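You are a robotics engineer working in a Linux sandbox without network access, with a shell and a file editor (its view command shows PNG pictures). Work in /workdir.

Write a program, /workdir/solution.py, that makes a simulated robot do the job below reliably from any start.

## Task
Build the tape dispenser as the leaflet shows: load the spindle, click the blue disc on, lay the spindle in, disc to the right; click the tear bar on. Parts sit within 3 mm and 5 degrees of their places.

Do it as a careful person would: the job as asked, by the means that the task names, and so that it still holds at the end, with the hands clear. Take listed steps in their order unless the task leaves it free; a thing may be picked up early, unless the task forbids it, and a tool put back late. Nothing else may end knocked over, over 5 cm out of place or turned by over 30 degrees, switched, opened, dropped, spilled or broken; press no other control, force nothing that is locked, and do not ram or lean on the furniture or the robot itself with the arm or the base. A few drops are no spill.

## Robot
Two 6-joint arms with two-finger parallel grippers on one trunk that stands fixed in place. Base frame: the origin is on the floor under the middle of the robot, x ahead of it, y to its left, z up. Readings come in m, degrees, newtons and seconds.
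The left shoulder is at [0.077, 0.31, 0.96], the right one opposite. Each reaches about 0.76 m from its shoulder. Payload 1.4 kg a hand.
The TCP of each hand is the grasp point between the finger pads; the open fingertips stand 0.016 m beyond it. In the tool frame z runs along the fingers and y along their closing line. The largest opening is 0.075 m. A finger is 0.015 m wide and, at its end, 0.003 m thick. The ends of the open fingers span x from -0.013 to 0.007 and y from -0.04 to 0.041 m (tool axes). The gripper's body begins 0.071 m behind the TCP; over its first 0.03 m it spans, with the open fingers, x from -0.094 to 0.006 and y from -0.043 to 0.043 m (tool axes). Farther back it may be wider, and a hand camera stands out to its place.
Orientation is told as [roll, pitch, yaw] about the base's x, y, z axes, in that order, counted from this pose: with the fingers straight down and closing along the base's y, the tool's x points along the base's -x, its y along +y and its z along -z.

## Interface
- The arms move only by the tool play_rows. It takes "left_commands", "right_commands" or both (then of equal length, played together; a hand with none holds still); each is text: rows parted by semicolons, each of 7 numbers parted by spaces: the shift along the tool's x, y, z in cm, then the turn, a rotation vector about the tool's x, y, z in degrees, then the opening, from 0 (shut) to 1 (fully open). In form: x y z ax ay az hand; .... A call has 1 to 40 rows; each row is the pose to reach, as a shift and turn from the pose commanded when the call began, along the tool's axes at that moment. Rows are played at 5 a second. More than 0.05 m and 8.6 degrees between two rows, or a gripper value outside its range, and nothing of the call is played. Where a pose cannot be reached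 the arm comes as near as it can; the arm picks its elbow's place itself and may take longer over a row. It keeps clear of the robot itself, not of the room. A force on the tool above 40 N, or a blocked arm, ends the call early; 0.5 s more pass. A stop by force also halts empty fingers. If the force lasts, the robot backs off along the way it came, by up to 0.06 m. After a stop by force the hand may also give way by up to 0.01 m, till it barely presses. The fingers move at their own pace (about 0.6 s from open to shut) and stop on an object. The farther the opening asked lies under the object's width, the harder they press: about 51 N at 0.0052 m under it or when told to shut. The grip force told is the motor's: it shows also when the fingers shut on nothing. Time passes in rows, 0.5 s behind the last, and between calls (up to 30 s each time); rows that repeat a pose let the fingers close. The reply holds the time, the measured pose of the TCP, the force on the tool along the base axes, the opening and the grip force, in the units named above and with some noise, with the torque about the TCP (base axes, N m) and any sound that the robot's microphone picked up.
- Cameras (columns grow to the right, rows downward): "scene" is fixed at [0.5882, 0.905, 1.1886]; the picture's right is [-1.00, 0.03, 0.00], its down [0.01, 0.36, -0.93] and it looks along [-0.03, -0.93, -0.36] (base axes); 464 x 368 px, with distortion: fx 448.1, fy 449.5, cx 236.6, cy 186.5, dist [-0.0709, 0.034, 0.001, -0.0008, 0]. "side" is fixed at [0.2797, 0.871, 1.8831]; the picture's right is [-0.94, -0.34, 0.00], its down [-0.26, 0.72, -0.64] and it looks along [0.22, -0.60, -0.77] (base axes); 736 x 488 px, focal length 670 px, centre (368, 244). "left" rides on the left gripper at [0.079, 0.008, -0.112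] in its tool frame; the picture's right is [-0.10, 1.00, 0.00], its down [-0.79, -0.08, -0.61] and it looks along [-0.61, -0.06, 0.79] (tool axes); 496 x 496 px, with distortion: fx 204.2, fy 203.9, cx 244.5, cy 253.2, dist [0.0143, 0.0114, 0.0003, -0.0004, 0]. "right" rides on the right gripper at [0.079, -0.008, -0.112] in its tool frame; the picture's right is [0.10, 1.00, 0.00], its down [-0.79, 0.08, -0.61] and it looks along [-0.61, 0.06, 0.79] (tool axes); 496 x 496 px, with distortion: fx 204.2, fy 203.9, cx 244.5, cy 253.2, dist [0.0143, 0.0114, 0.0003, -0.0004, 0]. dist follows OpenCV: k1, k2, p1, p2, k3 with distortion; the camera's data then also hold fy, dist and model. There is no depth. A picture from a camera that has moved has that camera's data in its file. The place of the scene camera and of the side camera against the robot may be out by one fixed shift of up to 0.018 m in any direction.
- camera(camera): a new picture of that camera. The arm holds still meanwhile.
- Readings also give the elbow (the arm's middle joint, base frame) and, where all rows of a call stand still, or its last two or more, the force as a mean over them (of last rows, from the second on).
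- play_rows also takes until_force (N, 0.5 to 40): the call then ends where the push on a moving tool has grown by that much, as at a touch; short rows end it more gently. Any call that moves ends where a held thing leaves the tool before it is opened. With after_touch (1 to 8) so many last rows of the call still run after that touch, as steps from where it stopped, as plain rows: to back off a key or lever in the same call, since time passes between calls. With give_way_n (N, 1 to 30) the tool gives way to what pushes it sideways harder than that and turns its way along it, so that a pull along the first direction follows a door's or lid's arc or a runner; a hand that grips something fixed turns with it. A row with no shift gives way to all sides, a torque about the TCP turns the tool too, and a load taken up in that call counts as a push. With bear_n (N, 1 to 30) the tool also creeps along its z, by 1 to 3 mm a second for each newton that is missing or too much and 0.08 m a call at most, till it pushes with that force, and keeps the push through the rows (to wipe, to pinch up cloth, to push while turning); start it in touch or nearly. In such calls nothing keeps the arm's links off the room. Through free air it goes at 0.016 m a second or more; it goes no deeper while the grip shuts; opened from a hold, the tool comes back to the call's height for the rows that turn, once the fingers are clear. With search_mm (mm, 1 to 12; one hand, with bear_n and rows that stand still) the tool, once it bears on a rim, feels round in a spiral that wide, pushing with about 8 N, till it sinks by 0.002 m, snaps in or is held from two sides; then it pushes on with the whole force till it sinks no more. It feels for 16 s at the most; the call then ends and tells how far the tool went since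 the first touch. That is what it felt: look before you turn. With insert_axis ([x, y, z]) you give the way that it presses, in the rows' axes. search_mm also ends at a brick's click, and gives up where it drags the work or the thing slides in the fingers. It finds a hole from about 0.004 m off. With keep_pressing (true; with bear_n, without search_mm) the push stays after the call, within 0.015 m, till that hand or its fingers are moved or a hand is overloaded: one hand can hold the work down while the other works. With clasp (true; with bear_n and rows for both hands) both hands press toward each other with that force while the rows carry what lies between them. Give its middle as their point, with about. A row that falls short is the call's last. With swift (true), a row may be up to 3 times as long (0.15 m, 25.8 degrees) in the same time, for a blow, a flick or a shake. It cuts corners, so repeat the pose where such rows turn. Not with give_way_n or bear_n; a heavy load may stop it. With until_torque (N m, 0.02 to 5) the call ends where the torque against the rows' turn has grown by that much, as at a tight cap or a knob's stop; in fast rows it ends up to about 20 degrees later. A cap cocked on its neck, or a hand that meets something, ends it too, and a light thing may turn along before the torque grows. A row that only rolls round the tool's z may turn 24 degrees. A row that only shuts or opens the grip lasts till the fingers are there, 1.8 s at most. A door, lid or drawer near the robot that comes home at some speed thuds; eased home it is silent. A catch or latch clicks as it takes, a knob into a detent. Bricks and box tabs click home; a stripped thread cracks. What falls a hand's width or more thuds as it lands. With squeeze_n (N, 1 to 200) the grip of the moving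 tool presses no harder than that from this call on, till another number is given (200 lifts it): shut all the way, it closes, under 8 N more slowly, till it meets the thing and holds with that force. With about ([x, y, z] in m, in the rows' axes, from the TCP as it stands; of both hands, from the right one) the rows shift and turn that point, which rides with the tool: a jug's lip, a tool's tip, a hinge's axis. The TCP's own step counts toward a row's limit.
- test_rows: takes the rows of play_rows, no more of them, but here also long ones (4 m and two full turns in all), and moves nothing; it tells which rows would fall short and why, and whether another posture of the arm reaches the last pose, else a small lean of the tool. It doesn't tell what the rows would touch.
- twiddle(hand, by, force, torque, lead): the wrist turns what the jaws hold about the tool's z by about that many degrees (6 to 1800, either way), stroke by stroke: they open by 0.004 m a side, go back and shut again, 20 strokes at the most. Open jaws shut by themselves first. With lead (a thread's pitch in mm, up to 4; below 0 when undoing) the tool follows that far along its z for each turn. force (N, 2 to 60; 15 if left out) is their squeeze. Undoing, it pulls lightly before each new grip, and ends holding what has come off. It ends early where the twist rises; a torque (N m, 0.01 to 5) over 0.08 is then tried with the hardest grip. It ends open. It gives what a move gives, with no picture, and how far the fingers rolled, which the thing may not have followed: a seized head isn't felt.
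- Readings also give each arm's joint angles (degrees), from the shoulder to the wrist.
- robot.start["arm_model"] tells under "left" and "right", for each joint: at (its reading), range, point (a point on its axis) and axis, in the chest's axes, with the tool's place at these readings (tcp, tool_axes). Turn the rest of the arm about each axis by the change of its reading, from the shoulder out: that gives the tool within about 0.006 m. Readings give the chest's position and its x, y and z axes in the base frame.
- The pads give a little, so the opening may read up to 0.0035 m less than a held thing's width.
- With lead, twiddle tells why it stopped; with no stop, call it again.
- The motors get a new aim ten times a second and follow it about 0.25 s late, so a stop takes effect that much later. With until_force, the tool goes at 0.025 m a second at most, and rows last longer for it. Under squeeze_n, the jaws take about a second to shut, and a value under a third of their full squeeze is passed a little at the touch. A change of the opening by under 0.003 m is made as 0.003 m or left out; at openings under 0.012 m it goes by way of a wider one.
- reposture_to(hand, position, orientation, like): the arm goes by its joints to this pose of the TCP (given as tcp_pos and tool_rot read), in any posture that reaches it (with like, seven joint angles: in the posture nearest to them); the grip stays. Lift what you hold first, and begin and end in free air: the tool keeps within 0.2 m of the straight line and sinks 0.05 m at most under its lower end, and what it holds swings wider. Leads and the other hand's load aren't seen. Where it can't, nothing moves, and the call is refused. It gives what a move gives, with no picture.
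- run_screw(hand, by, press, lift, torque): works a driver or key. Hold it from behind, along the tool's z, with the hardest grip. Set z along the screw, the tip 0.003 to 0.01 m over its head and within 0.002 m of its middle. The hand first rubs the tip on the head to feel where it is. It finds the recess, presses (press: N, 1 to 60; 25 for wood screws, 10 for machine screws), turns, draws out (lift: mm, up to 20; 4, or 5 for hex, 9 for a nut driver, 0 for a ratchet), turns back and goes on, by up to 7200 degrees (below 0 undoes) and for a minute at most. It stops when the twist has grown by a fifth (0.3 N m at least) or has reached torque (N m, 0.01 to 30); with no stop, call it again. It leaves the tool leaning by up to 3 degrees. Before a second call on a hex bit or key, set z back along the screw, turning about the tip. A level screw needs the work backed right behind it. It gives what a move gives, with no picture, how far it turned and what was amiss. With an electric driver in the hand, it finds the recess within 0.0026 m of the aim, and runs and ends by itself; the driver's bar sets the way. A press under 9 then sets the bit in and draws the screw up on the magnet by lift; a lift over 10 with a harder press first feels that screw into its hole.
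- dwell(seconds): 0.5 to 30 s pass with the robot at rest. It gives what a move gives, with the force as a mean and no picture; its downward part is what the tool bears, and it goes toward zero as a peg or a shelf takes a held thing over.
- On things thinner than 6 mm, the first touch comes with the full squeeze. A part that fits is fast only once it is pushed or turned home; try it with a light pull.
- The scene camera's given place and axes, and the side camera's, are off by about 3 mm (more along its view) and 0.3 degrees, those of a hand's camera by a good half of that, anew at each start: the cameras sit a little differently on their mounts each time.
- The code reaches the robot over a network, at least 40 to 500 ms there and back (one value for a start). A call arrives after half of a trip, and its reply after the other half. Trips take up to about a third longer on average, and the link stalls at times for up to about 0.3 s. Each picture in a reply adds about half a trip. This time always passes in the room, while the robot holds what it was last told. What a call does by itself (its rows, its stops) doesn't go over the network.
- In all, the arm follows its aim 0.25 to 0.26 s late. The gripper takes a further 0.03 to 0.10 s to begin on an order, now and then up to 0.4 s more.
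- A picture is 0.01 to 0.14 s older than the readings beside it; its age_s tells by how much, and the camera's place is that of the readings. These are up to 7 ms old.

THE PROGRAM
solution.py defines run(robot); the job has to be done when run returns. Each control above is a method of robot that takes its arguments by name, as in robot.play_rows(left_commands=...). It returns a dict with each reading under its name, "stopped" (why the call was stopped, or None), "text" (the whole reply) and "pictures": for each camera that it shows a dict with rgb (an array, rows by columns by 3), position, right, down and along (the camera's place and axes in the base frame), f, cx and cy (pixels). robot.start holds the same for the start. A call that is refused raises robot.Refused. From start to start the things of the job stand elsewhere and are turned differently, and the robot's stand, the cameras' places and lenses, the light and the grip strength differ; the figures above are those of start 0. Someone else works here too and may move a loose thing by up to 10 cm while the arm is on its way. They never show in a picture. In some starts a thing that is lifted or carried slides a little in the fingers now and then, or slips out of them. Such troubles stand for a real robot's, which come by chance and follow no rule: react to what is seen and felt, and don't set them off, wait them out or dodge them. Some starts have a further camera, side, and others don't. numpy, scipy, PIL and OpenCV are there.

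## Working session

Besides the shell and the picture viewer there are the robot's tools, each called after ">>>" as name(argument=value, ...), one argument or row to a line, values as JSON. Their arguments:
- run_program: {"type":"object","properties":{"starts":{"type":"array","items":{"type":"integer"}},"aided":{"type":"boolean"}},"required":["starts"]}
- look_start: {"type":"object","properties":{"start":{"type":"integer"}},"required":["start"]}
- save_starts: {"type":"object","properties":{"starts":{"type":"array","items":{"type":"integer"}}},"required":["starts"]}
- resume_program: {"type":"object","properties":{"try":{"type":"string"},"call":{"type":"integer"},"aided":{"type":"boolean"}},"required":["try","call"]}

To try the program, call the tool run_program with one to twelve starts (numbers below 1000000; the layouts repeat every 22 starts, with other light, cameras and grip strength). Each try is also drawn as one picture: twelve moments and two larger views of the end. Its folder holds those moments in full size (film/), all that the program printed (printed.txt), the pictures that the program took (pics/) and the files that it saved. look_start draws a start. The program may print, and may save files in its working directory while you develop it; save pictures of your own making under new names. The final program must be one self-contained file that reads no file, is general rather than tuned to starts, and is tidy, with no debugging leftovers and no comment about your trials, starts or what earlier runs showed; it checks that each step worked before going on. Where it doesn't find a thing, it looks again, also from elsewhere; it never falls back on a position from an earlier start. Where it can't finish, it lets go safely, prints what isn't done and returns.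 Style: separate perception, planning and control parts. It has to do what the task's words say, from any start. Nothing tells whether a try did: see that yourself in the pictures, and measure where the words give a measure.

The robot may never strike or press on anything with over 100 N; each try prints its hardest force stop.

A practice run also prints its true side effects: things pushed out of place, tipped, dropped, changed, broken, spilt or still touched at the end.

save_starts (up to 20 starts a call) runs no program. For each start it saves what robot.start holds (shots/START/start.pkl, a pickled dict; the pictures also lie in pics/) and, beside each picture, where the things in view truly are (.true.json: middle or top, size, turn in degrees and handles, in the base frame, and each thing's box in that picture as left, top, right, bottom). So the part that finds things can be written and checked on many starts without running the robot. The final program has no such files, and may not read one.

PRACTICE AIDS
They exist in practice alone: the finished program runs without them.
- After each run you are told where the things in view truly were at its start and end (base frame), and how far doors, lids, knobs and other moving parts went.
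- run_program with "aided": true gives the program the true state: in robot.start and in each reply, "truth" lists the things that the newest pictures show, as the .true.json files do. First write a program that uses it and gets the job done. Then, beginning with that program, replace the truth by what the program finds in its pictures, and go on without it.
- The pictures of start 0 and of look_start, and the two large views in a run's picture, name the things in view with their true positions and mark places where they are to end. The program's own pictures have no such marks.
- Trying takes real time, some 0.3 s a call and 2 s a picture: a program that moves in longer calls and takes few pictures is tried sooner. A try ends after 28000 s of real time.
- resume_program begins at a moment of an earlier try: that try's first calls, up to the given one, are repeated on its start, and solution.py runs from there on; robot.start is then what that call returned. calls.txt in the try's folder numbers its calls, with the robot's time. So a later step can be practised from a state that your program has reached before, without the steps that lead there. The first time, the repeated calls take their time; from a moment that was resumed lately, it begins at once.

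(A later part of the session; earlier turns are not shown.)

```bash
cd /workdir; wc -l src/*.py; cat src/a_geometry.py src/b_models.py
```

```text
   155 src/a_geometry.py
   269 src/b_models.py
   216 src/c_filter.py
   261 src/d_vision.py
   246 src/e_finder.py
   305 src/f_planning.py
   220 src/g_arm.py
   171 src/h_hands.py
   155 src/i_job.py
  1998 total
"""Builds the tape dispenser with two arms and their hand cameras.

Geometry    poses, solid shapes, the parts, the hand and the arm
Perception  one filter over all parts and the arms' errors, fed by edges in the pictures
Planning    grips, resting places and collision-free paths
Control     arm moves, picking, fitting, and the job's steps with their checks
"""
from collections import Counter, namedtuple
from contextlib import contextmanager, suppress
from functools import lru_cache
from itertools import product

import cv2
import numpy as np
from scipy.spatial import ConvexHull, KDTree
from scipy.spatial.transform import Rotation

# ======================================================================================
# Geometry
# ======================================================================================

MM = 1e-3
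DEG = np.pi / 180
X, Y, Z = np.eye(3)
SIDES = ("left", "right")
SIGN = {"left": 1, "right": -1}
DOWN = np.diag([-1.0, 1.0, -1.0])


def unit(v):
    return v / np.linalg.norm(v, axis=-1, keepdims=True)


def rotation(vector):
    return Rotation.from_rotvec(np.reshape(vector, (-1, 3))).as_matrix().reshape(np.shape(vector) + (3,))


def pose(R=np.eye(3), p=(0, 0, 0)):
    """A 4 x 4 pose, or a stack of them."""
    R, p = np.asarray(R, float), np.asarray(p, float)
    T = np.zeros(np.broadcast_shapes(R.shape[:-2], p.shape[:-1]) + (4, 4))
    T[..., :3, :3], T[..., :3, 3], T[..., 3, 3] = R, p, 1
    return T


def shift(x=0.0, y=0.0, z=0.0):
    return pose(p=np.stack(np.broadcast_arrays(x, y, z), -1))


def turn(axis, degrees):
    return pose(rotation(np.multiply.outer(np.asarray(degrees) * DEG, axis)))


def inverse(T):
    R = np.swapaxes(T[..., :3, :3], -1, -2)
    return pose(R, -(R @ T[..., :3, 3:])[..., 0])


def apply(T, points):
    if np.ndim(points) == 1:
        return T[..., :3, :3] @ points + T[..., :3, 3]
    return points @ np.swapaxes(T[..., :3, :3], -1, -2) + T[..., None, :3, 3]


def twist_of(T):
    """The shift and the rotation vector of a pose."""
    return np.concatenate([T[..., :3, 3], Rotation.from_matrix(T[..., :3, :3]).as_rotvec()], -1)


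def pose_of(twist):
    return pose(rotation(twist[..., 3:]), twist[..., :3])


def adjoint(T):
    """Carries a small twist from the frame T into the frame that T is given in."""
    R = T[:3, :3]
    return np.block([[R, np.cross(T[:3, 3], R.T).T], [np.zeros((3, 3)), R]])


def angle_between(a, b):
    return np.arccos(np.clip(np.sum(unit(a) * unit(b), -1), -1, 1)) / DEG


def differ(a, b, metres, degrees):
    gap = twist_of(inverse(a) @ b)
    return np.linalg.norm(gap[:3]) > metres or np.linalg.norm(gap[3:]) > degrees * DEG


def frame(first, second, axes):
    """The rotation whose two named axes point along the first direction and as near the second as can be."""
    a, b = axes
    R = np.zeros(np.broadcast_shapes(np.shape(first), np.shape(second)) + (3,))
    R[..., a] = unit(first)
    R[..., b] = unit(second - np.sum(second * R[..., a], -1, keepdims=True) * R[..., a])
    R[..., 3 - a - b] = np.cross(R[..., (4 - a - b) % 3], R[..., (5 - a - b) % 3])
    return R


def tool_pose(position, roll_pitch_yaw):
    return pose(Rotation.from_euler("xyz", roll_pitch_yaw, degrees=True).as_matrix() @ DOWN, position)


class Kinematics:
    """One arm: base turn, shoulder, elbow, wrist pitch, wrist yaw and roll."""

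    UPPER, FORE, FORE_OFFSET, WRIST, SHOULDER = 0.264, 0.245, 0.06, 0.074, 0.02
    TOOL = np.array([0.044, 0, 0.1663])
    LINKS = np.array([[0, 0, 0], [SHOULDER, 0, 0], [0, 0, UPPER], [-FORE_OFFSET, 0, FORE], [0, 0, WRIST], [0, 0, 0]])
    AXES = np.array([Z, Y, Y, Y, -X, Z])
    LIMITS = np.array([[-140, 140], [-88, 118], [2, 175], [-88, 88], [-88, 88], [-118, 118]]) * DEG

    def __init__(self, start, side):
        points = start["arm_model"][side]["point"]
        self.root = np.array([*points[0][:2], points[1][2]]) + start["chest position"]

    def chain(self, q):
        """The tool's pose, and each joint's point and axis, for one set of angles or a stack."""
        q = np.asarray(q)
        R = np.broadcast_to(np.eye(3), q.shape[:-1] + (3, 3))
        p, points, axes = self.root, [], []
        for j, (link, axis) in enumerate(zip(self.LINKS, self.AXES)):
            p = p + R @ link
            points.append(p)
            axes.append(R @ axis)
            R = R @ rotation(np.multiply.outer(q[..., j], axis))
        return pose(R, p + R @ self.TOOL), np.stack(points, -2), np.stack(axes, -2)

    def forward(self, q):
        return self.chain(q)[0]

    def jacobian(self, q, point):
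        """How a point that rides with the tool shifts, and how the tool turns, with each joint."""
        _, points, axes = self.chain(q)
        return np.r_[np.cross(axes, point - points).T, axes.T]

    def solve(self, T):
        """The angles for a pose or a stack. Out of reach, the elbow comes out beyond straight."""
        wrist = T[..., :3, 3] - T[..., :3, :3] @ self.TOOL - self.root
        base = np.arctan2(wrist[..., 1], wrist[..., 0])
        R = rotation(np.multiply.outer(-base, Z)) @ T[..., :3, :3]
        yaw = np.arcsin(np.clip(R[..., 1, 2], -1, 1))
        pitch = np.arctan2(R[..., 0, 2], R[..., 2, 2]) % (2 * np.pi)
        roll = np.arctan2(R[..., 1, 0], R[..., 1, 1])
        out = np.hypot(wrist[..., 0], wrist[..., 1]) - self.SHOULDER - self.WRIST * np.sin(pitch)
        up = wrist[..., 2] - self.WRIST * np.cos(pitch)
        fore, crook = np.hypot(self.FORE, self.FORE_OFFSET), np.arctan2(self.FORE_OFFSET, self.FORE)
        bend = np.arccos(np.clip((out**2 + up**2 - self.UPPER**2 - fore**2) / (2 * self.UPPER * fore), -1, 1))
        shoulder = np.arctan2(out, up) - np.arctan2(fore * np.sin(bend), self.UPPER + fore * np.cos(bend))
        return np.stack([base, shoulder, bend + crook, pitch - shoulder - bend - crook, yaw, roll], -1)

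    def margin(self, q):
        """Degrees left to the nearest joint limit or to a stretched elbow."""
        limits = self.LIMITS.copy()
        limits[2, 0] = 30 * DEG
        return np.minimum(q - limits[:, 0], limits[:, 1] - q).min(-1) / DEG


CLOTH, WOOD, GREEN, BLUE, RED, YELLOW, CREAM, BLACK, GREY, STEEL, HAND = range(11)
FAR = 9.0


class Polytope:
    def __init__(self, corners):
        self.corners = np.array(corners, float) * MM
        planes = np.unique(np.round(ConvexHull(self.corners).equations, 7), axis=0)
        self.normals, self.offsets = planes[:, :3], -planes[:, 3:]

    def span(self, eye, rays):
        """Where each ray enters and leaves."""
        slope = self.normals @ rays.T + 1e-12
        reach = (self.offsets - self.normals @ eye[:, None]) / slope
        return np.where(slope < 0, reach, -FAR).max(0), np.where(slope > 0, reach, FAR).min(0)

    def distance(self, points):
        return (self.normals @ points.T - self.offsets).max(0)


class Cylinder:
    def __init__(self, diameter, low, high, at):
        self.at, self.radius, self.low, self.high = np.array(at) * MM, diameter / 2 * MM, low * MM, high * MM
        self.corners = np.array([[*(self.at - self.radius), self.low], [*(self.at + self.radius), self.high]])

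    def span(self, eye, rays):
        offset = eye[:2] - self.at
        a, b = rays[:, 0] ** 2 + rays[:, 1] ** 2 + 1e-12, rays[:, :2] @ offset
        square = b * b - a * (offset @ offset - self.radius**2)
        half = np.sqrt(np.maximum(square, 0))
        caps = (np.array([[self.low], [self.high]]) - eye[2]) / (rays[:, 2] + 1e-12)
        enter = np.where(square > 0, np.maximum((-b - half) / a, caps.min(0)), FAR)
        return enter, np.minimum((-b + half) / a, caps.max(0))

    def distance(self, points):
        outward = np.hypot(*(points[:, :2] - self.at).T) - self.radius
        return np.maximum(outward, np.maximum(self.low - points[:, 2], points[:, 2] - self.high))


class Shape:
    """Coloured solids with holes, built from sizes in mm. A piece without colour is a hole in the last solid."""

    def __init__(self):
        self.solids, self.lines, self.circles, self.walls = [], [], [], []
        self.low, self.high = np.full(3, FAR), np.full(3, -FAR)

    def add(self, piece, colour):
        if colour is None:
            self.solids[-1][2].append(piece)
        else:
            self.solids.append((piece, colour, []))
            self.low, self.high = np.minimum(self.low, piece.corners.min(0)), np.maximum(self.high, piece.corners.max(0))
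        return self

    def prism(self, outline, low, high, colour=None, axis=2, edges=True):
        bottom, top = (np.insert(np.array(outline, float), axis, level, 1) for level in (low, high))
        if edges:
            ends = np.r_[np.roll(bottom, 1, 0), np.roll(top, 1, 0), top]
            self.lines += list(np.stack([np.r_[bottom, top, bottom], ends], 1) * MM)
        return self.add(Polytope(np.r_[bottom, top]), colour)

    def box(self, x, y, length, width, low, high, colour=None, edges=True):
        outline = [(x + i * length / 2, y + j * width / 2) for i, j in ((-1, -1), (1, -1), (1, 1), (-1, 1))]
        return self.prism(outline, low, high, colour, edges=edges)

    def cylinder(self, diameter, low, high, colour=None, at=(0, 0), rims=(True, True)):
        piece = Cylinder(diameter, low, high, at)
        self.circles += [(*piece.at, z, piece.radius) for z, rim in zip((piece.low, piece.high), rims) if rim]
        if colour is not None and rims[0]:
            self.walls.append(piece)
        return self.add(piece, colour)

    @property
    def middle(self):
        return (self.low + self.high) / 2

    @property
    def radius(self):
        return np.linalg.norm(self.high - self.low) / 2

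    def cast(self, eye, rays):
        """The range and the colour at which each ray first meets the shape."""
        ranges, colours = np.full(len(rays), FAR), np.full(len(rays), CLOTH)
        for piece, colour, holes in self.solids:
            enter, leave = piece.span(eye, rays)
            for hole in holes:
                first, last = hole.span(eye, rays)
                enter = np.where((first <= enter + 1e-6) & (last > enter), last, enter)
            hit = (enter < leave - 1e-6) & (enter > 0) & (enter < ranges)
            ranges[hit], colours[hit] = enter[hit], colour
        return ranges, colours

    def distance(self, points):
        """A lower bound of each point's distance from the shape; negative inside."""
        nearest = np.full(len(points), FAR)
        for piece, _, holes in self.solids:
            gap = piece.distance(points)
            for hole in holes:
                gap = np.maximum(gap, -hole.distance(points))
            nearest = np.minimum(nearest, gap)
        return nearest

    def edges(self, spacing, eye=None):
        """Points along the edges with their directions; given an eye, also along the outlines of round walls."""
        lines = list(self.lines)
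        for wall in self.walls if eye is not None else ():
            toward = eye[:2] - wall.at
            spread = np.arccos(min(1, wall.radius / np.linalg.norm(toward)))
            for angle in np.arctan2(toward[1], toward[0]) + np.array([-spread, spread]):
                foot = wall.at + wall.radius * np.array([np.cos(angle), np.sin(angle)])
                lines.append(np.array([(*foot, wall.low), (*foot, wall.high)]))
        points, directions = [np.zeros((0, 3))], [np.zeros((0, 3))]
        for start, end in lines:
            count = round(np.linalg.norm(end - start) / spacing)
            points.append(start + np.outer((np.arange(count) + 0.5) / max(count, 1), end - start))
            directions.append(np.tile(end - start, (count, 1)))
        for *centre, radius in self.circles:
            angle = np.linspace(0, 2 * np.pi, round(2 * np.pi * radius / spacing), endpoint=False)
            points.append(centre + radius * np.c_[np.cos(angle), np.sin(angle), 0 * angle])
            directions.append(np.c_[-np.sin(angle), np.cos(angle), 0 * angle])
        return np.concatenate(points), unit(np.concatenate(directions))


class Kind:
    """A sort of thing: its shape, the turns that leave it the same, and the ways in which it can lie."""

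    def __init__(self, shape, colours, symmetry, tilts=((X, 0),)):
        self.shape, self.colours, self.symmetry = shape, np.atleast_1d(colours), symmetry
        self.round = len(symmetry) > 2
        self.outline = shape.edges(6 * MM)[0]
        self.rests = [turn(axis, degrees) for axis, degrees in tilts]
        for rest in self.rests:
            rest[2, 3] = -apply(rest, self.outline)[:, 2].min()
            rest[:2, 3] = -(rest[:3, :3] @ shape.middle)[:2]


# The base's x runs from its post to its back, so the dispenser's right is -y.
SLOT_X, SLOT_Y, SLOT_FLOOR, BASE_TOP = 35, 48.5, 12, 30
POST_X, POST_TOP, RIDGE_TOP = -88, 88, 97
BOARD_TOP, HOLDER_X, HOLDER_Y, HOLDER_TOP = 8, 70, 28, 24
SOCKET, SOCKET_TOP, KEY_DEPTH = (-60, -60), 43.7, 9
PLATE_TOP, NOTCH_FLOOR = 93, 70
KEY_FOOT, FLANGE_TOP, DRUM_TOP, BOSS_TOP, SPINDLE_TOP, PIN = 26, 40, 100, 114, 139, 12
BAR_TOP, BLADE_TOP = 15, 19.5


def base_shape():
    shape = Shape().box(0, 0, 210, 132, 2, BASE_TOP, GREEN)
    for side in (-1, 1):
        shape.box(SLOT_X, side * SLOT_Y, 57.4, 8.8, SLOT_FLOOR, BASE_TOP)
    shape.box(POST_X, 0, 22, 70, BASE_TOP, POST_TOP, GREEN).box(POST_X, 0, 5.6, 57.4, POST_TOP, RIDGE_TOP, GREEN)
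    return shape.box(POST_X - 11.1, 0, 0.2, 60, 45, 75.5, STEEL)


def plate_board_shape():
    shape = Shape().box(0, 0, 240, 150, 1.5, BOARD_TOP, WOOD).box(HOLDER_X, 0, 70, 100, BOARD_TOP, HOLDER_TOP, WOOD)
    for side in (-1, 1):
        shape.box(-20 + side * 24.2, 0, 5, 92, BOARD_TOP, 16, WOOD)
    return shape


def roll_board_shape():
    shape = Shape().box(0, 0, 250, 240, 1.5, BOARD_TOP, WOOD).box(*SOCKET, 49.4, 49.4, BOARD_TOP, SOCKET_TOP, WOOD)
    shape.box(*SOCKET, 25.3, 25.3, SOCKET_TOP - KEY_DEPTH, SOCKET_TOP)
    shape.cylinder(13.5, BOARD_TOP, SOCKET_TOP - KEY_DEPTH, at=SOCKET)
    for x, y in ((-60, 60), (65, 60), (65, -60)):
        for side in (-1, 1):
            shape.box(x + side * 24.2, y, 5, 100, BOARD_TOP, 16, WOOD)
    return shape


def plate_shape():
    def mirrored(half):
        return half + [(-x, z) for x, z in half[::-1]]

    shape = Shape().prism(mirrored([(27, 0), (28, 1), (28, 38), (20.3, PLATE_TOP)]), -4, 4, GREY, axis=1)
    shape.prism(mirrored([(10.5, PLATE_TOP), (6.5, PLATE_TOP - 7)]), -4, 4, axis=1)
    return shape.prism(mirrored([(6.5, PLATE_TOP - 7), (6.5, NOTCH_FLOOR + 3), (3.2, NOTCH_FLOOR)]), -4, 4, axis=1)


def spindle_shape():
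    shape = Shape().cylinder(PIN, 0, KEY_FOOT, STEEL).cylinder(28, KEY_FOOT, 35.5, CREAM, rims=(False, False))
    shape.cylinder(90, 35.5, 38.4, CREAM).cylinder(73.8, 38.4, 39.6, CREAM, rims=(False, False))
    shape.cylinder(73.8, 39.6, 96, CREAM, rims=(True, False)).cylinder(69.9, 96, DRUM_TOP - 0.2, CREAM, rims=(False, True))
    return shape.cylinder(17.4, DRUM_TOP - 0.2, 112.6, CREAM).cylinder(PIN - 0.3, 112.6, SPINDLE_TOP, STEEL)


def roll_shape(colour):
    shape = Shape().cylinder(97, -12, 12, colour).cylinder(80.5, -12, 12)
    return shape.cylinder(80.5, -12, 12, WOOD, rims=(False, False)).cylinder(76, -12, 12)


def disc_shape():
    shape = Shape().cylinder(90, 0, 4, BLUE).cylinder(19, 0, 4, rims=(False, False))
    return shape.cylinder(42, 4, 14, BLUE).cylinder(19, 0, 14)


def bar_shape():
    shape = Shape().box(0, 0, 18, 70, 0, BAR_TOP, BLACK).box(0, 0, 6.6, 58.4, 0, RIDGE_TOP - POST_TOP)
    return shape.box(0, 0, 1.2, 64, BAR_TOP, BLADE_TOP, STEEL, edges=False)


ONCE, TWICE, ROUND = turn(Z, [0]), turn(Z, [0, 180]), turn(Z, np.arange(0, 360, 15))
RING = np.r_[ROUND, turn(X, 180) @ ROUND]
PLATE = Kind(plate_shape(), GREY, TWICE, ((X, 0), (X, 90)))
KINDS = {
    "base": Kind(base_shape(), GREEN, ONCE),
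    "spindle": Kind(spindle_shape(), CREAM, ROUND, ((X, 0), (X, 99))),
    "red roll": Kind(roll_shape(RED), RED, RING, ((X, 0), (X, 90))),
    "yellow roll": Kind(roll_shape(YELLOW), YELLOW, RING, ((X, 0), (X, 90))),
    "disc": Kind(disc_shape(), BLUE, ROUND, ((X, 0), (X, 180))),
    "roll board": Kind(roll_board_shape(), WOOD, ONCE),
    "plate board": Kind(plate_board_shape(), WOOD, ONCE),
    "first plate": PLATE,
    "second plate": PLATE,
    "spacer": Kind(Shape().cylinder(92, -5, 5, BLACK).cylinder(76, -5, 5), BLACK, RING),
    "tear bar": Kind(bar_shape(), BLACK, TWICE, ((Y, 0), (Y, 90))),
}
FIXTURES, PLATES = ("base", "plate board", "roll board"), ("first plate", "second plate")

# A finger from its tip up, in mm along the tool's z: how thick it is, and the x of its far edge.
FULL_OPENING, FINGER_TIP, FINGER_FRONT = 0.075, 16, 8
FINGER_BACK = np.array([(16, 3), (-10, 6), (-17, 8), (-54, 24)])
FINGER_EDGE = np.array([(16, -6), (2, -13), (-21, -29), (-48, -50), (-63, -62)])
# The two lines that bound an open finger in its own camera's picture (x, y beyond the gripping face, z).
FINGER_OUTLINE = (
    [(10.35, 19.74, -52), (10.1, 15.94, -42), (9.86, 12.01, -32), (9.66, 8.92, -24), (9.49, 6.12, -17),
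     (9.31, 4.65, -10), (9.01, 2.85, 2), (8.86, 1.96, 8), (8.72, 0.46, 14)],
    [(-5.5, 0.09, 15), (-8.5, -0.33, 9), (-12, -0.93, 2), (-19.4, -0.85, -8), (-29, -0.49, -21), (-50, 0.21, -48)],
)


def finger_profile(table, z):
    return np.interp(-z, -table[:, 0], table[:, 1])


def hand_shape(opening, side):
    """What the hand hides from the cameras, a little enlarged."""
    shape, half = Shape(), opening / 2 / MM
    section = [(9, 6, 18), (-9, 6, 18), (9, 27, -52), (-58, 27, -52), (9, 27, -76), (-72, 27, -76)]
    for k in (-1, 1):
        shape.add(Polytope([(x, k * (half + y), z) for x, back, z in section for y in (-2, back)]), HAND)
    shape.box(-15, SIGN[side] * (half - 17), 48, 42, -78, -62, HAND, edges=False)
    return shape.box(-44, 0, 106, 90, -92, -73, HAND, edges=False).box(-44, 0, 64, 64, -200, -92, HAND, edges=False)


def finger_outline():
    """The open fingers' outline, each line drawn so that its normal points away from the finger."""
    shape = Shape()
    for k in (-1, 1):
        for line in FINGER_OUTLINE:
            path = ((np.array(line) + 37.45 * Y) * (1, k, 1))[::-k] * MM
            shape.lines += list(np.stack([path[:-1], path[1:]], 1))
    return shape


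@lru_cache
def hand_spheres(opening):
    """The hand as spheres (x, y, z, radius) for clearance checks."""
    half, spheres = opening / 2 / MM, []
    for z in (16, 12, 8, 4, 0, -5, -11, -18, -26, -35, -45, -55, -65):
        far, slack = finger_profile(FINGER_EDGE, z), max(0, -z / 20)
        for x in np.linspace(far, FINGER_FRONT, 2 + int((FINGER_FRONT - far) / (5 - z / 6))):
            spheres += [(x, k * (half + y), z, slack) for k in (-1, 1) for y in (0, finger_profile(FINGER_BACK, z))]
    spheres += [(x, y, -78, 13) for x in np.linspace(-84, -4, 6) for y in np.linspace(-36, 36, 5)]
    spheres += [(-44, 0, z, 38) for z in (-115, -140, -166)] + [(84, 0, -120, 26), (45, 0, -125, 24), (10, 0, -120, 24)]
    return np.array(spheres) * MM
```

```bash
cd /workdir; cat src/c_filter.py src/d_vision.py
```

```text
# ======================================================================================
# Perception
# ======================================================================================

TABLE_HEIGHT = 0.75
WORK_AREA = (0.15, 0.68), (-0.56, 0.56)


def spread(shift_mm, turn_degrees):
    """Standard deviations of a twist."""
    return np.r_[np.broadcast_to(shift_mm, 3) * MM, np.broadcast_to(turn_degrees, 3) * DEG]


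def table_grid(step):
    return np.stack(np.meshgrid(*(np.arange(*span, step) for span in WORK_AREA), [0.0]), -1).reshape(-1, 3)


def read_pose(reply, side):
    return tool_pose(reply[side + "_tcp_pos"], reply[side + "_tool_rot"])


def camera_pose(picture):
    axes = np.array([picture["right"], picture["down"], picture["along"]]).T
    return pose(Rotation.from_matrix(axes).as_matrix(), picture["position"])


class Node:
    """A frame that rides on its parent. Its error is a small twist in its own axes."""

    def __init__(self, parent, local, slot):
        self.parent, self.local, self.slot = parent, local, slot

    def basis(self):
        return np.eye(6)

    def nudge(self, step):
        self.local = self.local @ pose_of(step)


class Joints(Node):
    """The frame at the end of an arm. Its error is an offset in each joint's reading."""

    def __init__(self, parent, kinematics, slot):
        super().__init__(parent, pose(), slot)
        self.kinematics, self.angles, self.offsets = kinematics, np.zeros(6), np.zeros(6)

    def basis(self):
        jacobian = self.kinematics.jacobian(self.angles + self.offsets, self.local[:3, 3])
        return np.kron(np.eye(2), self.local[:3, :3].T) @ jacobian

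    def nudge(self, step):
        self.offsets = self.offsets + step
        self.local = self.kinematics.forward(self.angles + self.offsets)


class Scene:
    """Where the things, the hands and their cameras are, with one covariance for all (a Kalman filter)."""

    JOINT_OFFSET, ROOT, MOUNT = 2.5 * DEG, spread(2, 0.3), spread((1.2, 1.2, 2), 0.12)
    SAG, SAG_RANGE = spread(1.5, 0.3), 1.5  # what offsets don't explain, and over how many radians it changes
    BACKLASH = np.array([0.16, 0, 0, 0, 0.07, 0.06]) * DEG
    PLAY, FLEX = spread(0.6, 0.08), spread(0.25, 0.03)  # what changes with each move, and with each newton of push

    def __init__(self, start):
        self.nodes, self.found, self.opening = {}, set(), dict.fromkeys(SIDES, FULL_OPENING)
        self.kinematics = {side: Kinematics(start, side) for side in SIDES}
        self.mounts = {side: inverse(read_pose(start, side)) @ camera_pose(start["pictures"][side]) for side in SIDES}
        self.anchors = {}  # the held things, as their hands' cameras have them
        self.cells = table_grid(0.01)
        self.bare = np.zeros(len(self.cells), bool)  # where the cloth has been seen
        deviations = []

        def add(name, kind, parent, local, deviation):
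            self.nodes[name] = kind(parent, local, slice(6 * len(self.nodes), 6 * len(self.nodes) + 6))
            deviations.append(np.broadcast_to(deviation, 6))

        add("table", Node, None, shift(z=TABLE_HEIGHT), spread((0, 0, 3), (0.1, 0.1, 0)))
        for side in SIDES:
            add(side + " root", Node, None, pose(), self.ROOT)
            add(side + " joints", Joints, side + " root", self.kinematics[side], self.JOINT_OFFSET)
            add(side + " sag", Node, side + " joints", pose(), self.SAG)
            add(side, Node, side + " sag", pose(), self.PLAY)
            add(side + " camera", Node, side, self.mounts[side], self.MOUNT)
        for name in KINDS:
            add(name, Node, "table", pose(), 0)
        self.covariance = np.diag(np.concatenate(deviations) ** 2)
        for side in SIDES:
            self.read_arm(side, read_pose(start, side))

    def pose(self, name):
        if name is None:
            return pose()
        return self.pose(self.nodes[name].parent) @ self.nodes[name].local

    def relative(self, name, to):
        return inverse(self.pose(to)) @ self.pose(name)

    def ancestors(self, name):
        parent = self.nodes[name].parent
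        return [] if parent is None else [parent] + self.ancestors(parent)

    def known(self):
        return [name for name in KINDS if self.found >= KINDS.keys() & {name, *self.ancestors(name)}]

    def riders(self, name):
        """The thing and all that rides on it."""
        return [other for other in self.known() if name in [other] + self.ancestors(other)]

    def built_in(self, name):
        return self.nodes[name].parent in ("base", "spindle")

    def sensitivity(self, name, to):
        """How the filter's errors add up to the error of one frame against another, in the first one's axes."""
        rows, own = np.zeros((6, len(self.covariance))), inverse(self.pose(name))
        for sign, end in ((1, name), (-1, to)):
            for link in [end] + self.ancestors(end):
                node = self.nodes[link]
                rows[:, node.slot] += sign * adjoint(own @ self.pose(link)) @ node.basis()
        return rows

    def uncertainty(self, name, to):
        rows = self.sensitivity(name, to)
        return rows @ self.covariance @ rows.T

    def nudge(self, step):
        for node in self.nodes.values():
            node.nudge(step[node.slot])

    def save(self):
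        return {name: dict(vars(node)) for name, node in self.nodes.items()}, self.covariance.copy(), set(self.found)

    def restore(self, saved):
        for name, values in saved[0].items():
            vars(self.nodes[name]).update(values)
        self.covariance, self.found = saved[1].copy(), set(saved[2])

    def read_arm(self, side, reading):
        """Takes the tool's pose as the motors read it. Gives the angles of the links, which trail the motors."""
        joints, sag, motors = self.nodes[side + " joints"], self.nodes[side + " sag"], self.kinematics[side].solve(reading)
        angles = np.clip(joints.angles, motors - self.BACKLASH, motors + self.BACKLASH)
        keep = np.exp(-np.linalg.norm(angles - joints.angles) / self.SAG_RANGE)
        joints.angles = angles
        joints.nudge(0)
        sag.local = pose_of(keep * twist_of(sag.local))
        self.covariance[sag.slot] *= keep
        self.covariance[:, sag.slot] *= keep
        self.loosen(side + " sag", self.SAG * np.sqrt(1 - keep**2))
        return angles

    def flex(self, side, push):
        """After a move, the hand is a little off where the links should hold it, the more so under a downward push."""
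        up = self.pose(side + " sag")[2, :3]
        self.put(side, side + " sag", pose(p=up * self.FLEX[2] * push), np.hypot(self.PLAY, self.FLEX * push))

    def angles_for(self, side, tool):
        """The joint angles at which the hand truly has this pose."""
        end = inverse(self.pose(side + " root")) @ tool @ inverse(self.nodes[side + " sag"].local)
        return self.kinematics[side].solve(end) - self.nodes[side + " joints"].offsets

    def hand_at(self, side, angles):
        end = self.kinematics[side].forward(angles + self.nodes[side + " joints"].offsets)
        return self.pose(side + " root") @ end @ self.nodes[side + " sag"].local

    def loosen(self, name, deviation, about=np.eye(4)):
        """The frame may have moved by about that much, at and along the axes of a pose on it."""
        slot, change = self.nodes[name].slot, adjoint(about) * deviation
        self.covariance[slot, slot] += change @ change.T

    def slide(self, name, shift_mm, turn_degrees):
        """The held thing may have slid between the pads by about that much; a round one may also have rocked."""
        rock = 0.8 if KINDS[name].round else 0.2
        deviation = spread((shift_mm, rock / 2, shift_mm), (rock, turn_degrees, 1.5 * rock))
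        self.loosen(name, deviation, self.relative(self.nodes[name].parent, name))

    def grasp(self, name, side, grip):
        """The fingers have shut on the thing and lined it up with their pads."""
        self.loosen(name, spread((0.6, 1.5, 0.6), (2, 1.2, 2)), self.relative(side, name))
        self.attach(name, side)
        rows = (adjoint(inverse(grip)) @ self.sensitivity(name, side))[1::2]
        self.constrain(rows, -twist_of(self.relative(name, side) @ grip)[1::2], spread(0.3, 0.8 if KINDS[name].round else 0.1)[1::2])
        self.anchors[side] = self.relative(name, side + " camera")

    def recall(self, name, side):
        """A held thing looks alike in every picture, so each is weighed against its place in the grip alone."""
        self.put(name, side + " camera", self.anchors[side], 0)
        self.attach(name, side)
        self.slide(name, 0.7, 1.5)

    def note_slip(self, name, side):
        now, tool = self.relative(name, side + " camera"), self.relative(side, name)
        if differ(now @ tool, self.anchors[side] @ tool, 1.5 * MM, 2):
            self.anchors[side] = now

    def put(self, name, parent, local, deviation):
        """Starts a thing's estimate afresh."""
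        node = self.nodes[name]
        node.parent, node.local = parent, local
        self.covariance[node.slot] = self.covariance[:, node.slot] = 0
        self.loosen(name, deviation)
        self.found.add(name)

    def attach(self, name, parent):
        """From now on the thing rides on this parent."""
        node, change = self.nodes[name], np.eye(len(self.covariance))
        change[node.slot] = self.sensitivity(name, parent)
        node.local, node.parent = self.relative(name, parent), parent
        self.covariance = change @ self.covariance @ change.T

    def constrain(self, rows, errors, deviations):
        """Takes in measurements: rows times the filter's error equal errors, within deviations."""
        gain = self.covariance @ rows.T
        gain = gain @ np.linalg.inv(rows @ gain + np.diag(np.square(deviations)))
        self.nudge(gain @ errors)
        self.covariance = self.covariance - gain @ rows @ self.covariance


# Ranges of log(red / green), log(blue / green) and log(green), after balancing the picture on the cloth.
COLOUR_RANGES = {
    CLOTH: ((0.08, 0.33), (0.36, 0.9), (0, 6)),
    WOOD: ((0.125, 0.38), (-0.6, -0.195), (0, 6)),
    GREEN: ((-2, -0.27), (-0.45, 0.12), (0, 6)),
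    BLUE: ((-2, -0.08), (0.25, 1.2), (0, 6)),
    RED: ((0.36, 3), (-0.35, 0.3), (0, 6)),
    YELLOW: ((0.0, 0.5), (-4, -0.55), (0, 6)),
    CREAM: ((-0.04, 0.125), (-0.26, -0.02), (4.45, 6)),
    BLACK: ((-0.16, 0.16), (-0.2, 0.22), (0, 4.8)),
    GREY: ((-0.22, 0.1), (-0.12, 0.22), (3.7, 5.5)),
    STEEL: ((-0.15, 0.13), (-0.23, 0.2), (4.2, 6)),
    HAND: ((-0.12, 0.12), (-0.17, 0.17), (0, 5)),
}
RED_SHEEN = (0.14, 0.5), (-0.11, 0.1), (4.9, 6)
BLACK_SHADE = (-0.1, 0.24), (0, 0.5), (0, 3.62)
CLOTH_RGB = np.array([96, 78, 136], "f4")


def colour_maps(rgb):
    """For each pixel and each colour, how well they agree (0 to 1)."""

    def features(image):
        logs = np.log(np.maximum(image, 0) + 6)
        return logs[..., 0] - logs[..., 1], logs[..., 2] - logs[..., 1], logs[..., 1]

    def agreement(values, ranges):
        depth = np.min([np.minimum(v - low, high - v) for v, (low, high) in zip(values, ranges)], 0)
        return np.clip(depth / 0.04 + 0.5, 0, 1)

    smooth = cv2.GaussianBlur(rgb, (0, 0), 0.7)
    cloth = agreement(features(smooth), COLOUR_RANGES[CLOTH]) > 0.5
    if cloth.sum() > 2000:
        gain = CLOTH_RGB / np.median(smooth[cloth], 0)
        smooth = smooth * gain / gain[1]
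    values = features(smooth)
    maps = np.stack([agreement(values, COLOUR_RANGES[colour]) for colour in range(HAND + 1)], -1).astype("f4")
    maps[..., RED] = np.maximum(maps[..., RED], agreement(values, RED_SHEEN))
    maps[..., BLACK] = np.maximum(maps[..., BLACK], agreement(values, BLACK_SHADE))
    maps[..., CLOTH] *= 1 - maps[..., BLACK]
    return maps


class View:
    """An undistorted picture of a hand camera. Points and rays are in the camera's axes."""

    def __init__(self, picture, side, scene):
        self.side, self.camera = side, side + " camera"
        self.focal = np.array([picture["f"], picture.get("fy", picture["f"])])
        self.centre = np.array([picture["cx"], picture["cy"]])
        self.size = np.array(picture["rgb"].shape[1::-1])
        matrix = np.r_[np.c_[np.diag(self.focal), self.centre], [Z]]
        maps = cv2.initUndistortRectifyMap(matrix, np.array(picture.get("dist", np.zeros(5)), float), None, matrix,
                                           tuple(self.size), cv2.CV_32FC1)
        self.rgb = cv2.remap(picture["rgb"].astype("f4"), *maps, cv2.INTER_CUBIC, borderMode=cv2.BORDER_REPLICATE)
        self.colours = colour_maps(self.rgb)
        self.hands = {hand: hand_shape(scene.opening[hand], hand) for hand in SIDES}
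        self.beyond = ~self.shows(np.stack(maps, -1), 3)
        self.hidden = self.beyond | self.render([(self.hands[side], scene.relative(side, self.camera))])

    def project(self, points):
        return points[..., :2] / np.maximum(points[..., 2:], 1e-3) * self.focal + self.centre

    def rays(self, pixels):
        return unit(np.c_[(pixels - self.centre) / self.focal, np.ones(len(pixels))])

    def shows(self, pixels, border=0):
        return ((pixels >= border) & (pixels <= self.size - 1 - border)).all(-1)

    def lookup(self, image, pixels):
        column, row = np.moveaxis(np.clip(np.round(pixels), 0, self.size - 1).astype(int), -1, 0)
        return image[row, column]

    def cast(self, bodies, rays):
        """The range, the colour and the body's number where each ray first meets one of the bodies."""
        ranges, colours, owners = np.full(len(rays), FAR), np.full(len(rays), CLOTH), np.full(len(rays), -1)
        for number, (shape, T) in enumerate(bodies):
            middle = T[:3, :3] @ shape.middle + T[:3, 3]
            outside = middle @ middle - shape.radius**2
            near = np.flatnonzero(rays @ middle > (np.sqrt(outside) if outside > 0 else -FAR))
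            if len(near):
                reach, colour = shape.cast(-T[:3, 3] @ T[:3, :3], rays[near] @ T[:3, :3])
                first = reach < ranges[near]
                ranges[near[first]], colours[near[first]], owners[near[first]] = reach[first], colour[first], number
        return ranges, colours, owners

    def render(self, bodies, step=3):
        """A mask of the pixels that the bodies cover."""
        rows, columns = np.mgrid[1:self.size[1]:step, 1:self.size[0]:step]
        covered = self.cast(bodies, self.rays(np.c_[columns.ravel(), rows.ravel()]))[2] >= 0
        mask = np.kron(covered.reshape(rows.shape), np.ones((step, step), bool))
        return np.pad(mask, (0, step), "edge")[:self.size[1], :self.size[0]]


class Edges:
    """Points on the edges of one frame's shape, with the places in the picture that may belong to each."""

    def __init__(self, name, points, pixels, normals, behind, ahead, outward):
        self.name, self.points, self.pixels, self.normals = name, points, pixels, normals
        self.behind, self.ahead, self.outward = behind, ahead, outward
        self.places = self.merits = self.width = None

    def keep(self, chosen):
        fields = self.points, self.pixels, self.normals, self.behind, self.ahead, self.outward
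        return Edges(self.name, *(field[chosen] for field in fields))

    def search(self, view, reach, avoid):
        """Looks along each normal for steps in the picture, best with the expected colours on either side."""
        steps = np.arange(-reach - 3, reach + 3.01, 0.5)
        grid = (self.pixels[:, None] + steps[:, None] * self.normals[:, None]).astype("f4")
        along = (self.normals[:, None, ::-1] * (1, -1)).astype("f4")
        profile = sum(cv2.remap(view.rgb, grid + k * along, None, cv2.INTER_CUBIC, borderMode=cv2.BORDER_REPLICATE)
                      for k in (-1, 0, 1)) / 3
        slope, expected, peak = np.zeros((3,) + profile.shape[:2])
        slope[:, 2:-2] = np.linalg.norm(profile[:, 4:] + profile[:, 3:-1] - profile[:, 1:-3] - profile[:, :-4], axis=2) / 3
        colours, each = view.lookup(view.colours, grid), np.arange(len(grid))
        behind, ahead = colours[each, :, self.behind], colours[each, :, self.ahead]
        change = np.maximum(behind[:, :-8] - behind[:, 8:], 0) + np.maximum(ahead[:, 8:] - ahead[:, :-8], 0)
        crease = np.maximum(behind[:, :-8], behind[:, 8:]) / 2
        expected[:, 4:-4] = np.where((self.behind != self.ahead)[:, None], change**2 / 4, crease) + 0.02
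        peak[:, 6:-6] = (slope[:, 6:-6] >= slope[:, 5:-7]) & (slope[:, 6:-6] > slope[:, 7:-5])
        merit = peak * expected * slope**2 / (slope**2 + 64) * ~view.lookup(avoid, grid)
        best = np.clip(np.argsort(-merit, 1)[:, :4], 1, len(steps) - 2)
        before, at, after = (slope[each[:, None], best + k] for k in (-1, 0, 1))
        fraction = np.clip(0.5 * (before - after) / np.minimum(before - 2 * at + after, -1e-6), -0.5, 0.5)
        self.places = steps[best] + fraction / 2 + np.sum(self.normals * self.pixels, 1)[:, None]
        self.merits = merit[each[:, None], best]
        return self

    def pull(self, pixels, width):
        """How far each point is drawn along its normal, and how surely (0 to 1)."""
        gaps = self.places - np.sum(self.normals * pixels, 1)[:, None]
        weights = self.merits * np.exp(-0.5 * (gaps / width) ** 2)
        total = weights.sum(1)
        return (weights * gaps).sum(1) / (total + 1e-12), total / (total + 0.1)


class Fit:
    """Fits the scene to the edges in one picture. The filter's covariance changes only at commit."""

    STAGES = ((30, (14, 10, 7, 5)), (10, (5, 3.5, 2.5, 1.8)), (3, (1.4, 1.0, 0.7, 0.7)))
    FINGERS = finger_outline()

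    def __init__(self, scene, view):
        self.scene, self.view, self.matched = scene, view, {}
        self.moved = np.zeros(len(scene.covariance))
        self.information = np.zeros_like(scene.covariance)

    def save(self):
        return self.scene.save(), self.moved.copy(), dict(self.matched)

    def restore(self, saved):
        self.scene.restore(saved[0])
        self.moved, self.matched = saved[1].copy(), dict(saved[2])

    def put(self, name, parent, local, deviation):
        self.scene.put(name, parent, local, deviation)
        self.moved[self.scene.nodes[name].slot] = 0

    def bodies(self):
        scene, view = self.scene, self.view
        shapes = {name: KINDS[name].shape for name in scene.known()} | view.hands
        return {name: (shape, scene.relative(name, view.camera)) for name, shape in shapes.items()}

    def in_picture(self, shape, T, spacing):
        """A shape's edge points within the picture: in its own axes, as pixels, their normals and ranges."""
        eye = -T[:3, 3] @ T[:3, :3]
        points, directions = shape.edges(spacing * np.linalg.norm(eye - shape.middle) / self.view.focal[0], eye)
        seen = apply(T, points)
        pixels = self.view.project(seen)
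        along = self.view.project(apply(T, points + 1e-4 * directions)) - pixels + 1e-12
        good = (seen[:, 2] > 0.03) & self.view.shows(pixels, 4) & ~self.view.lookup(self.view.beyond, pixels)
        return points[good], pixels[good], unit(along[good, ::-1] * (1, -1)), np.linalg.norm(seen[good], axis=1)

    def edges(self, name, bodies, creases):
        """The thing's edges that should be in sight."""
        points, pixels, normals, ranges = self.in_picture(*bodies[name], 3)
        beside = pixels + np.multiply.outer((-0.02, 0.02, -1.5, 1.5, -3.5, 3.5), normals)
        hits = self.view.cast(list(bodies.values()), self.view.rays(beside.reshape(-1, 2)))
        reach, colours, owners = (field.reshape(6, -1) for field in hits)
        seen = (reach[:2].max(0) > ranges - 0.4 * MM) & (np.abs(reach[:2] - ranges).min(0) < MM)
        own = owners == list(bodies).index(name)
        plain = (colours[2:] == colours[2]).all(0)
        outline = (colours[0] != colours[1]) & (colours[2] != colours[3])
        useful = (colours[2:4] != HAND).all(0) & (outline | (plain & creases))
        edges = Edges(name, points, pixels, normals, colours[2], colours[3], 1.0 * own[2] - own[3])
        return edges.keep(seen & useful)

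    def finger_edges(self):
        points, directions = self.FINGERS.edges(2 * MM)
        T = self.scene.relative(self.view.side, self.view.camera)
        pixels = self.view.project(apply(T, points))
        normals = unit((self.view.project(apply(T, points + 1e-4 * directions)) - pixels)[:, ::-1] * (1, -1))
        ahead = self.view.lookup(self.view.colours, pixels + 6 * normals).argmax(1)
        edges = Edges(self.view.side, points, pixels, normals, np.full(len(points), HAND), ahead, np.ones(len(points)))
        return edges.keep(ahead <= CREAM)

    def equations(self, edges):
        """What the edges say on the twist of their frame against the camera."""
        T = self.scene.relative(edges.name, self.view.camera)
        seen = apply(T, edges.points)
        gaps, sureness = edges.pull(self.view.project(seen), edges.width)
        scaled = edges.normals * self.view.focal / seen[:, 2:]
        slope = np.c_[scaled, -np.sum(scaled * seen[:, :2], 1) / seen[:, 2]] @ T[:3, :3]
        rows = np.c_[slope, np.cross(edges.points, slope), edges.outward, edges.outward * np.linalg.norm(slope, axis=1)]
        weights = sureness / (edges.width**2 * (1 + sureness.sum() / 100))
        matrix, vector = rows.T @ (rows * weights[:, None]), rows.T @ (weights * gaps)
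        # An outline may look wider or narrower all round by a fraction of a pixel, and be so by a fraction of a mm.
        share = matrix[:6, 6:] @ np.linalg.inv(matrix[6:, 6:] + np.diag([0.3**-2, (0.2 * MM) ** -2]))
        return matrix[:6, :6] - share @ matrix[6:, :6], vector[:6] - share @ vector[6:]

    def solve(self, active, widths):
        scene = self.scene
        rows = {name: scene.sensitivity(name, self.view.camera) for name in self.matched}
        for width in widths:
            for edges in active:
                edges.width = width
            self.information, pull = np.zeros_like(scene.covariance), np.zeros_like(self.moved)
            for name, edges in self.matched.items():
                matrix, vector = self.equations(edges)
                self.information += rows[name].T @ matrix @ rows[name]
                pull += rows[name].T @ vector
            moved = np.linalg.solve(np.eye(len(pull)) + scene.covariance @ self.information,
                                    scene.covariance @ (pull + self.information @ self.moved))
            scene.nudge(moved - self.moved)
            self.moved = moved

    def run(self, names, first_stage=1, fingers=False):
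        """Draws these things onto their edges, from coarse to fine. What was matched before keeps its say."""
        view = self.view
        for reach, widths in self.STAGES[first_stage:]:
            bodies = self.bodies()
            active = [self.edges(name, bodies, creases=reach < 5) for name in names]
            active = [edges.search(view, reach, view.hidden) for edges in active if len(edges.points) > 5]
            if fingers and len((edges := self.finger_edges()).points) > 20:
                active.append(edges.search(view, min(reach, 10), view.beyond))
            self.drop(names)
            self.matched |= {edges.name: edges for edges in active}
            self.solve(active, widths)

    def drop(self, names):
        self.matched = {name: edges for name, edges in self.matched.items() if name not in names}

    def support(self, names, creases=False):
        """For each edge point of these things that should be in sight, how surely it is there."""
        bodies, sure = self.bodies(), [np.zeros(0)]
        for edges in (self.edges(name, bodies, creases) for name in names):
            if len(edges.points):
                sureness = edges.search(self.view, 3, self.view.hidden).pull(edges.pixels, 0.8)[1]
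                inward = -np.where(edges.outward < 0, -1, 1)[:, None] * edges.normals
                own, each = np.where(edges.outward < 0, edges.ahead, edges.behind), np.arange(len(sureness))
                colour = [self.view.lookup(self.view.colours, edges.pixels + k * inward)[each, own] for k in (1, 2, 3)]
                sure.append(sureness * (0.3 + 0.7 * np.max(colour, 0)))
        return np.concatenate(sure)

    def commit(self):
        covariance = self.scene.covariance
        covariance = np.linalg.solve(np.eye(len(covariance)) + covariance @ self.information, covariance)
        self.scene.covariance = (covariance + covariance.T) / 2
```

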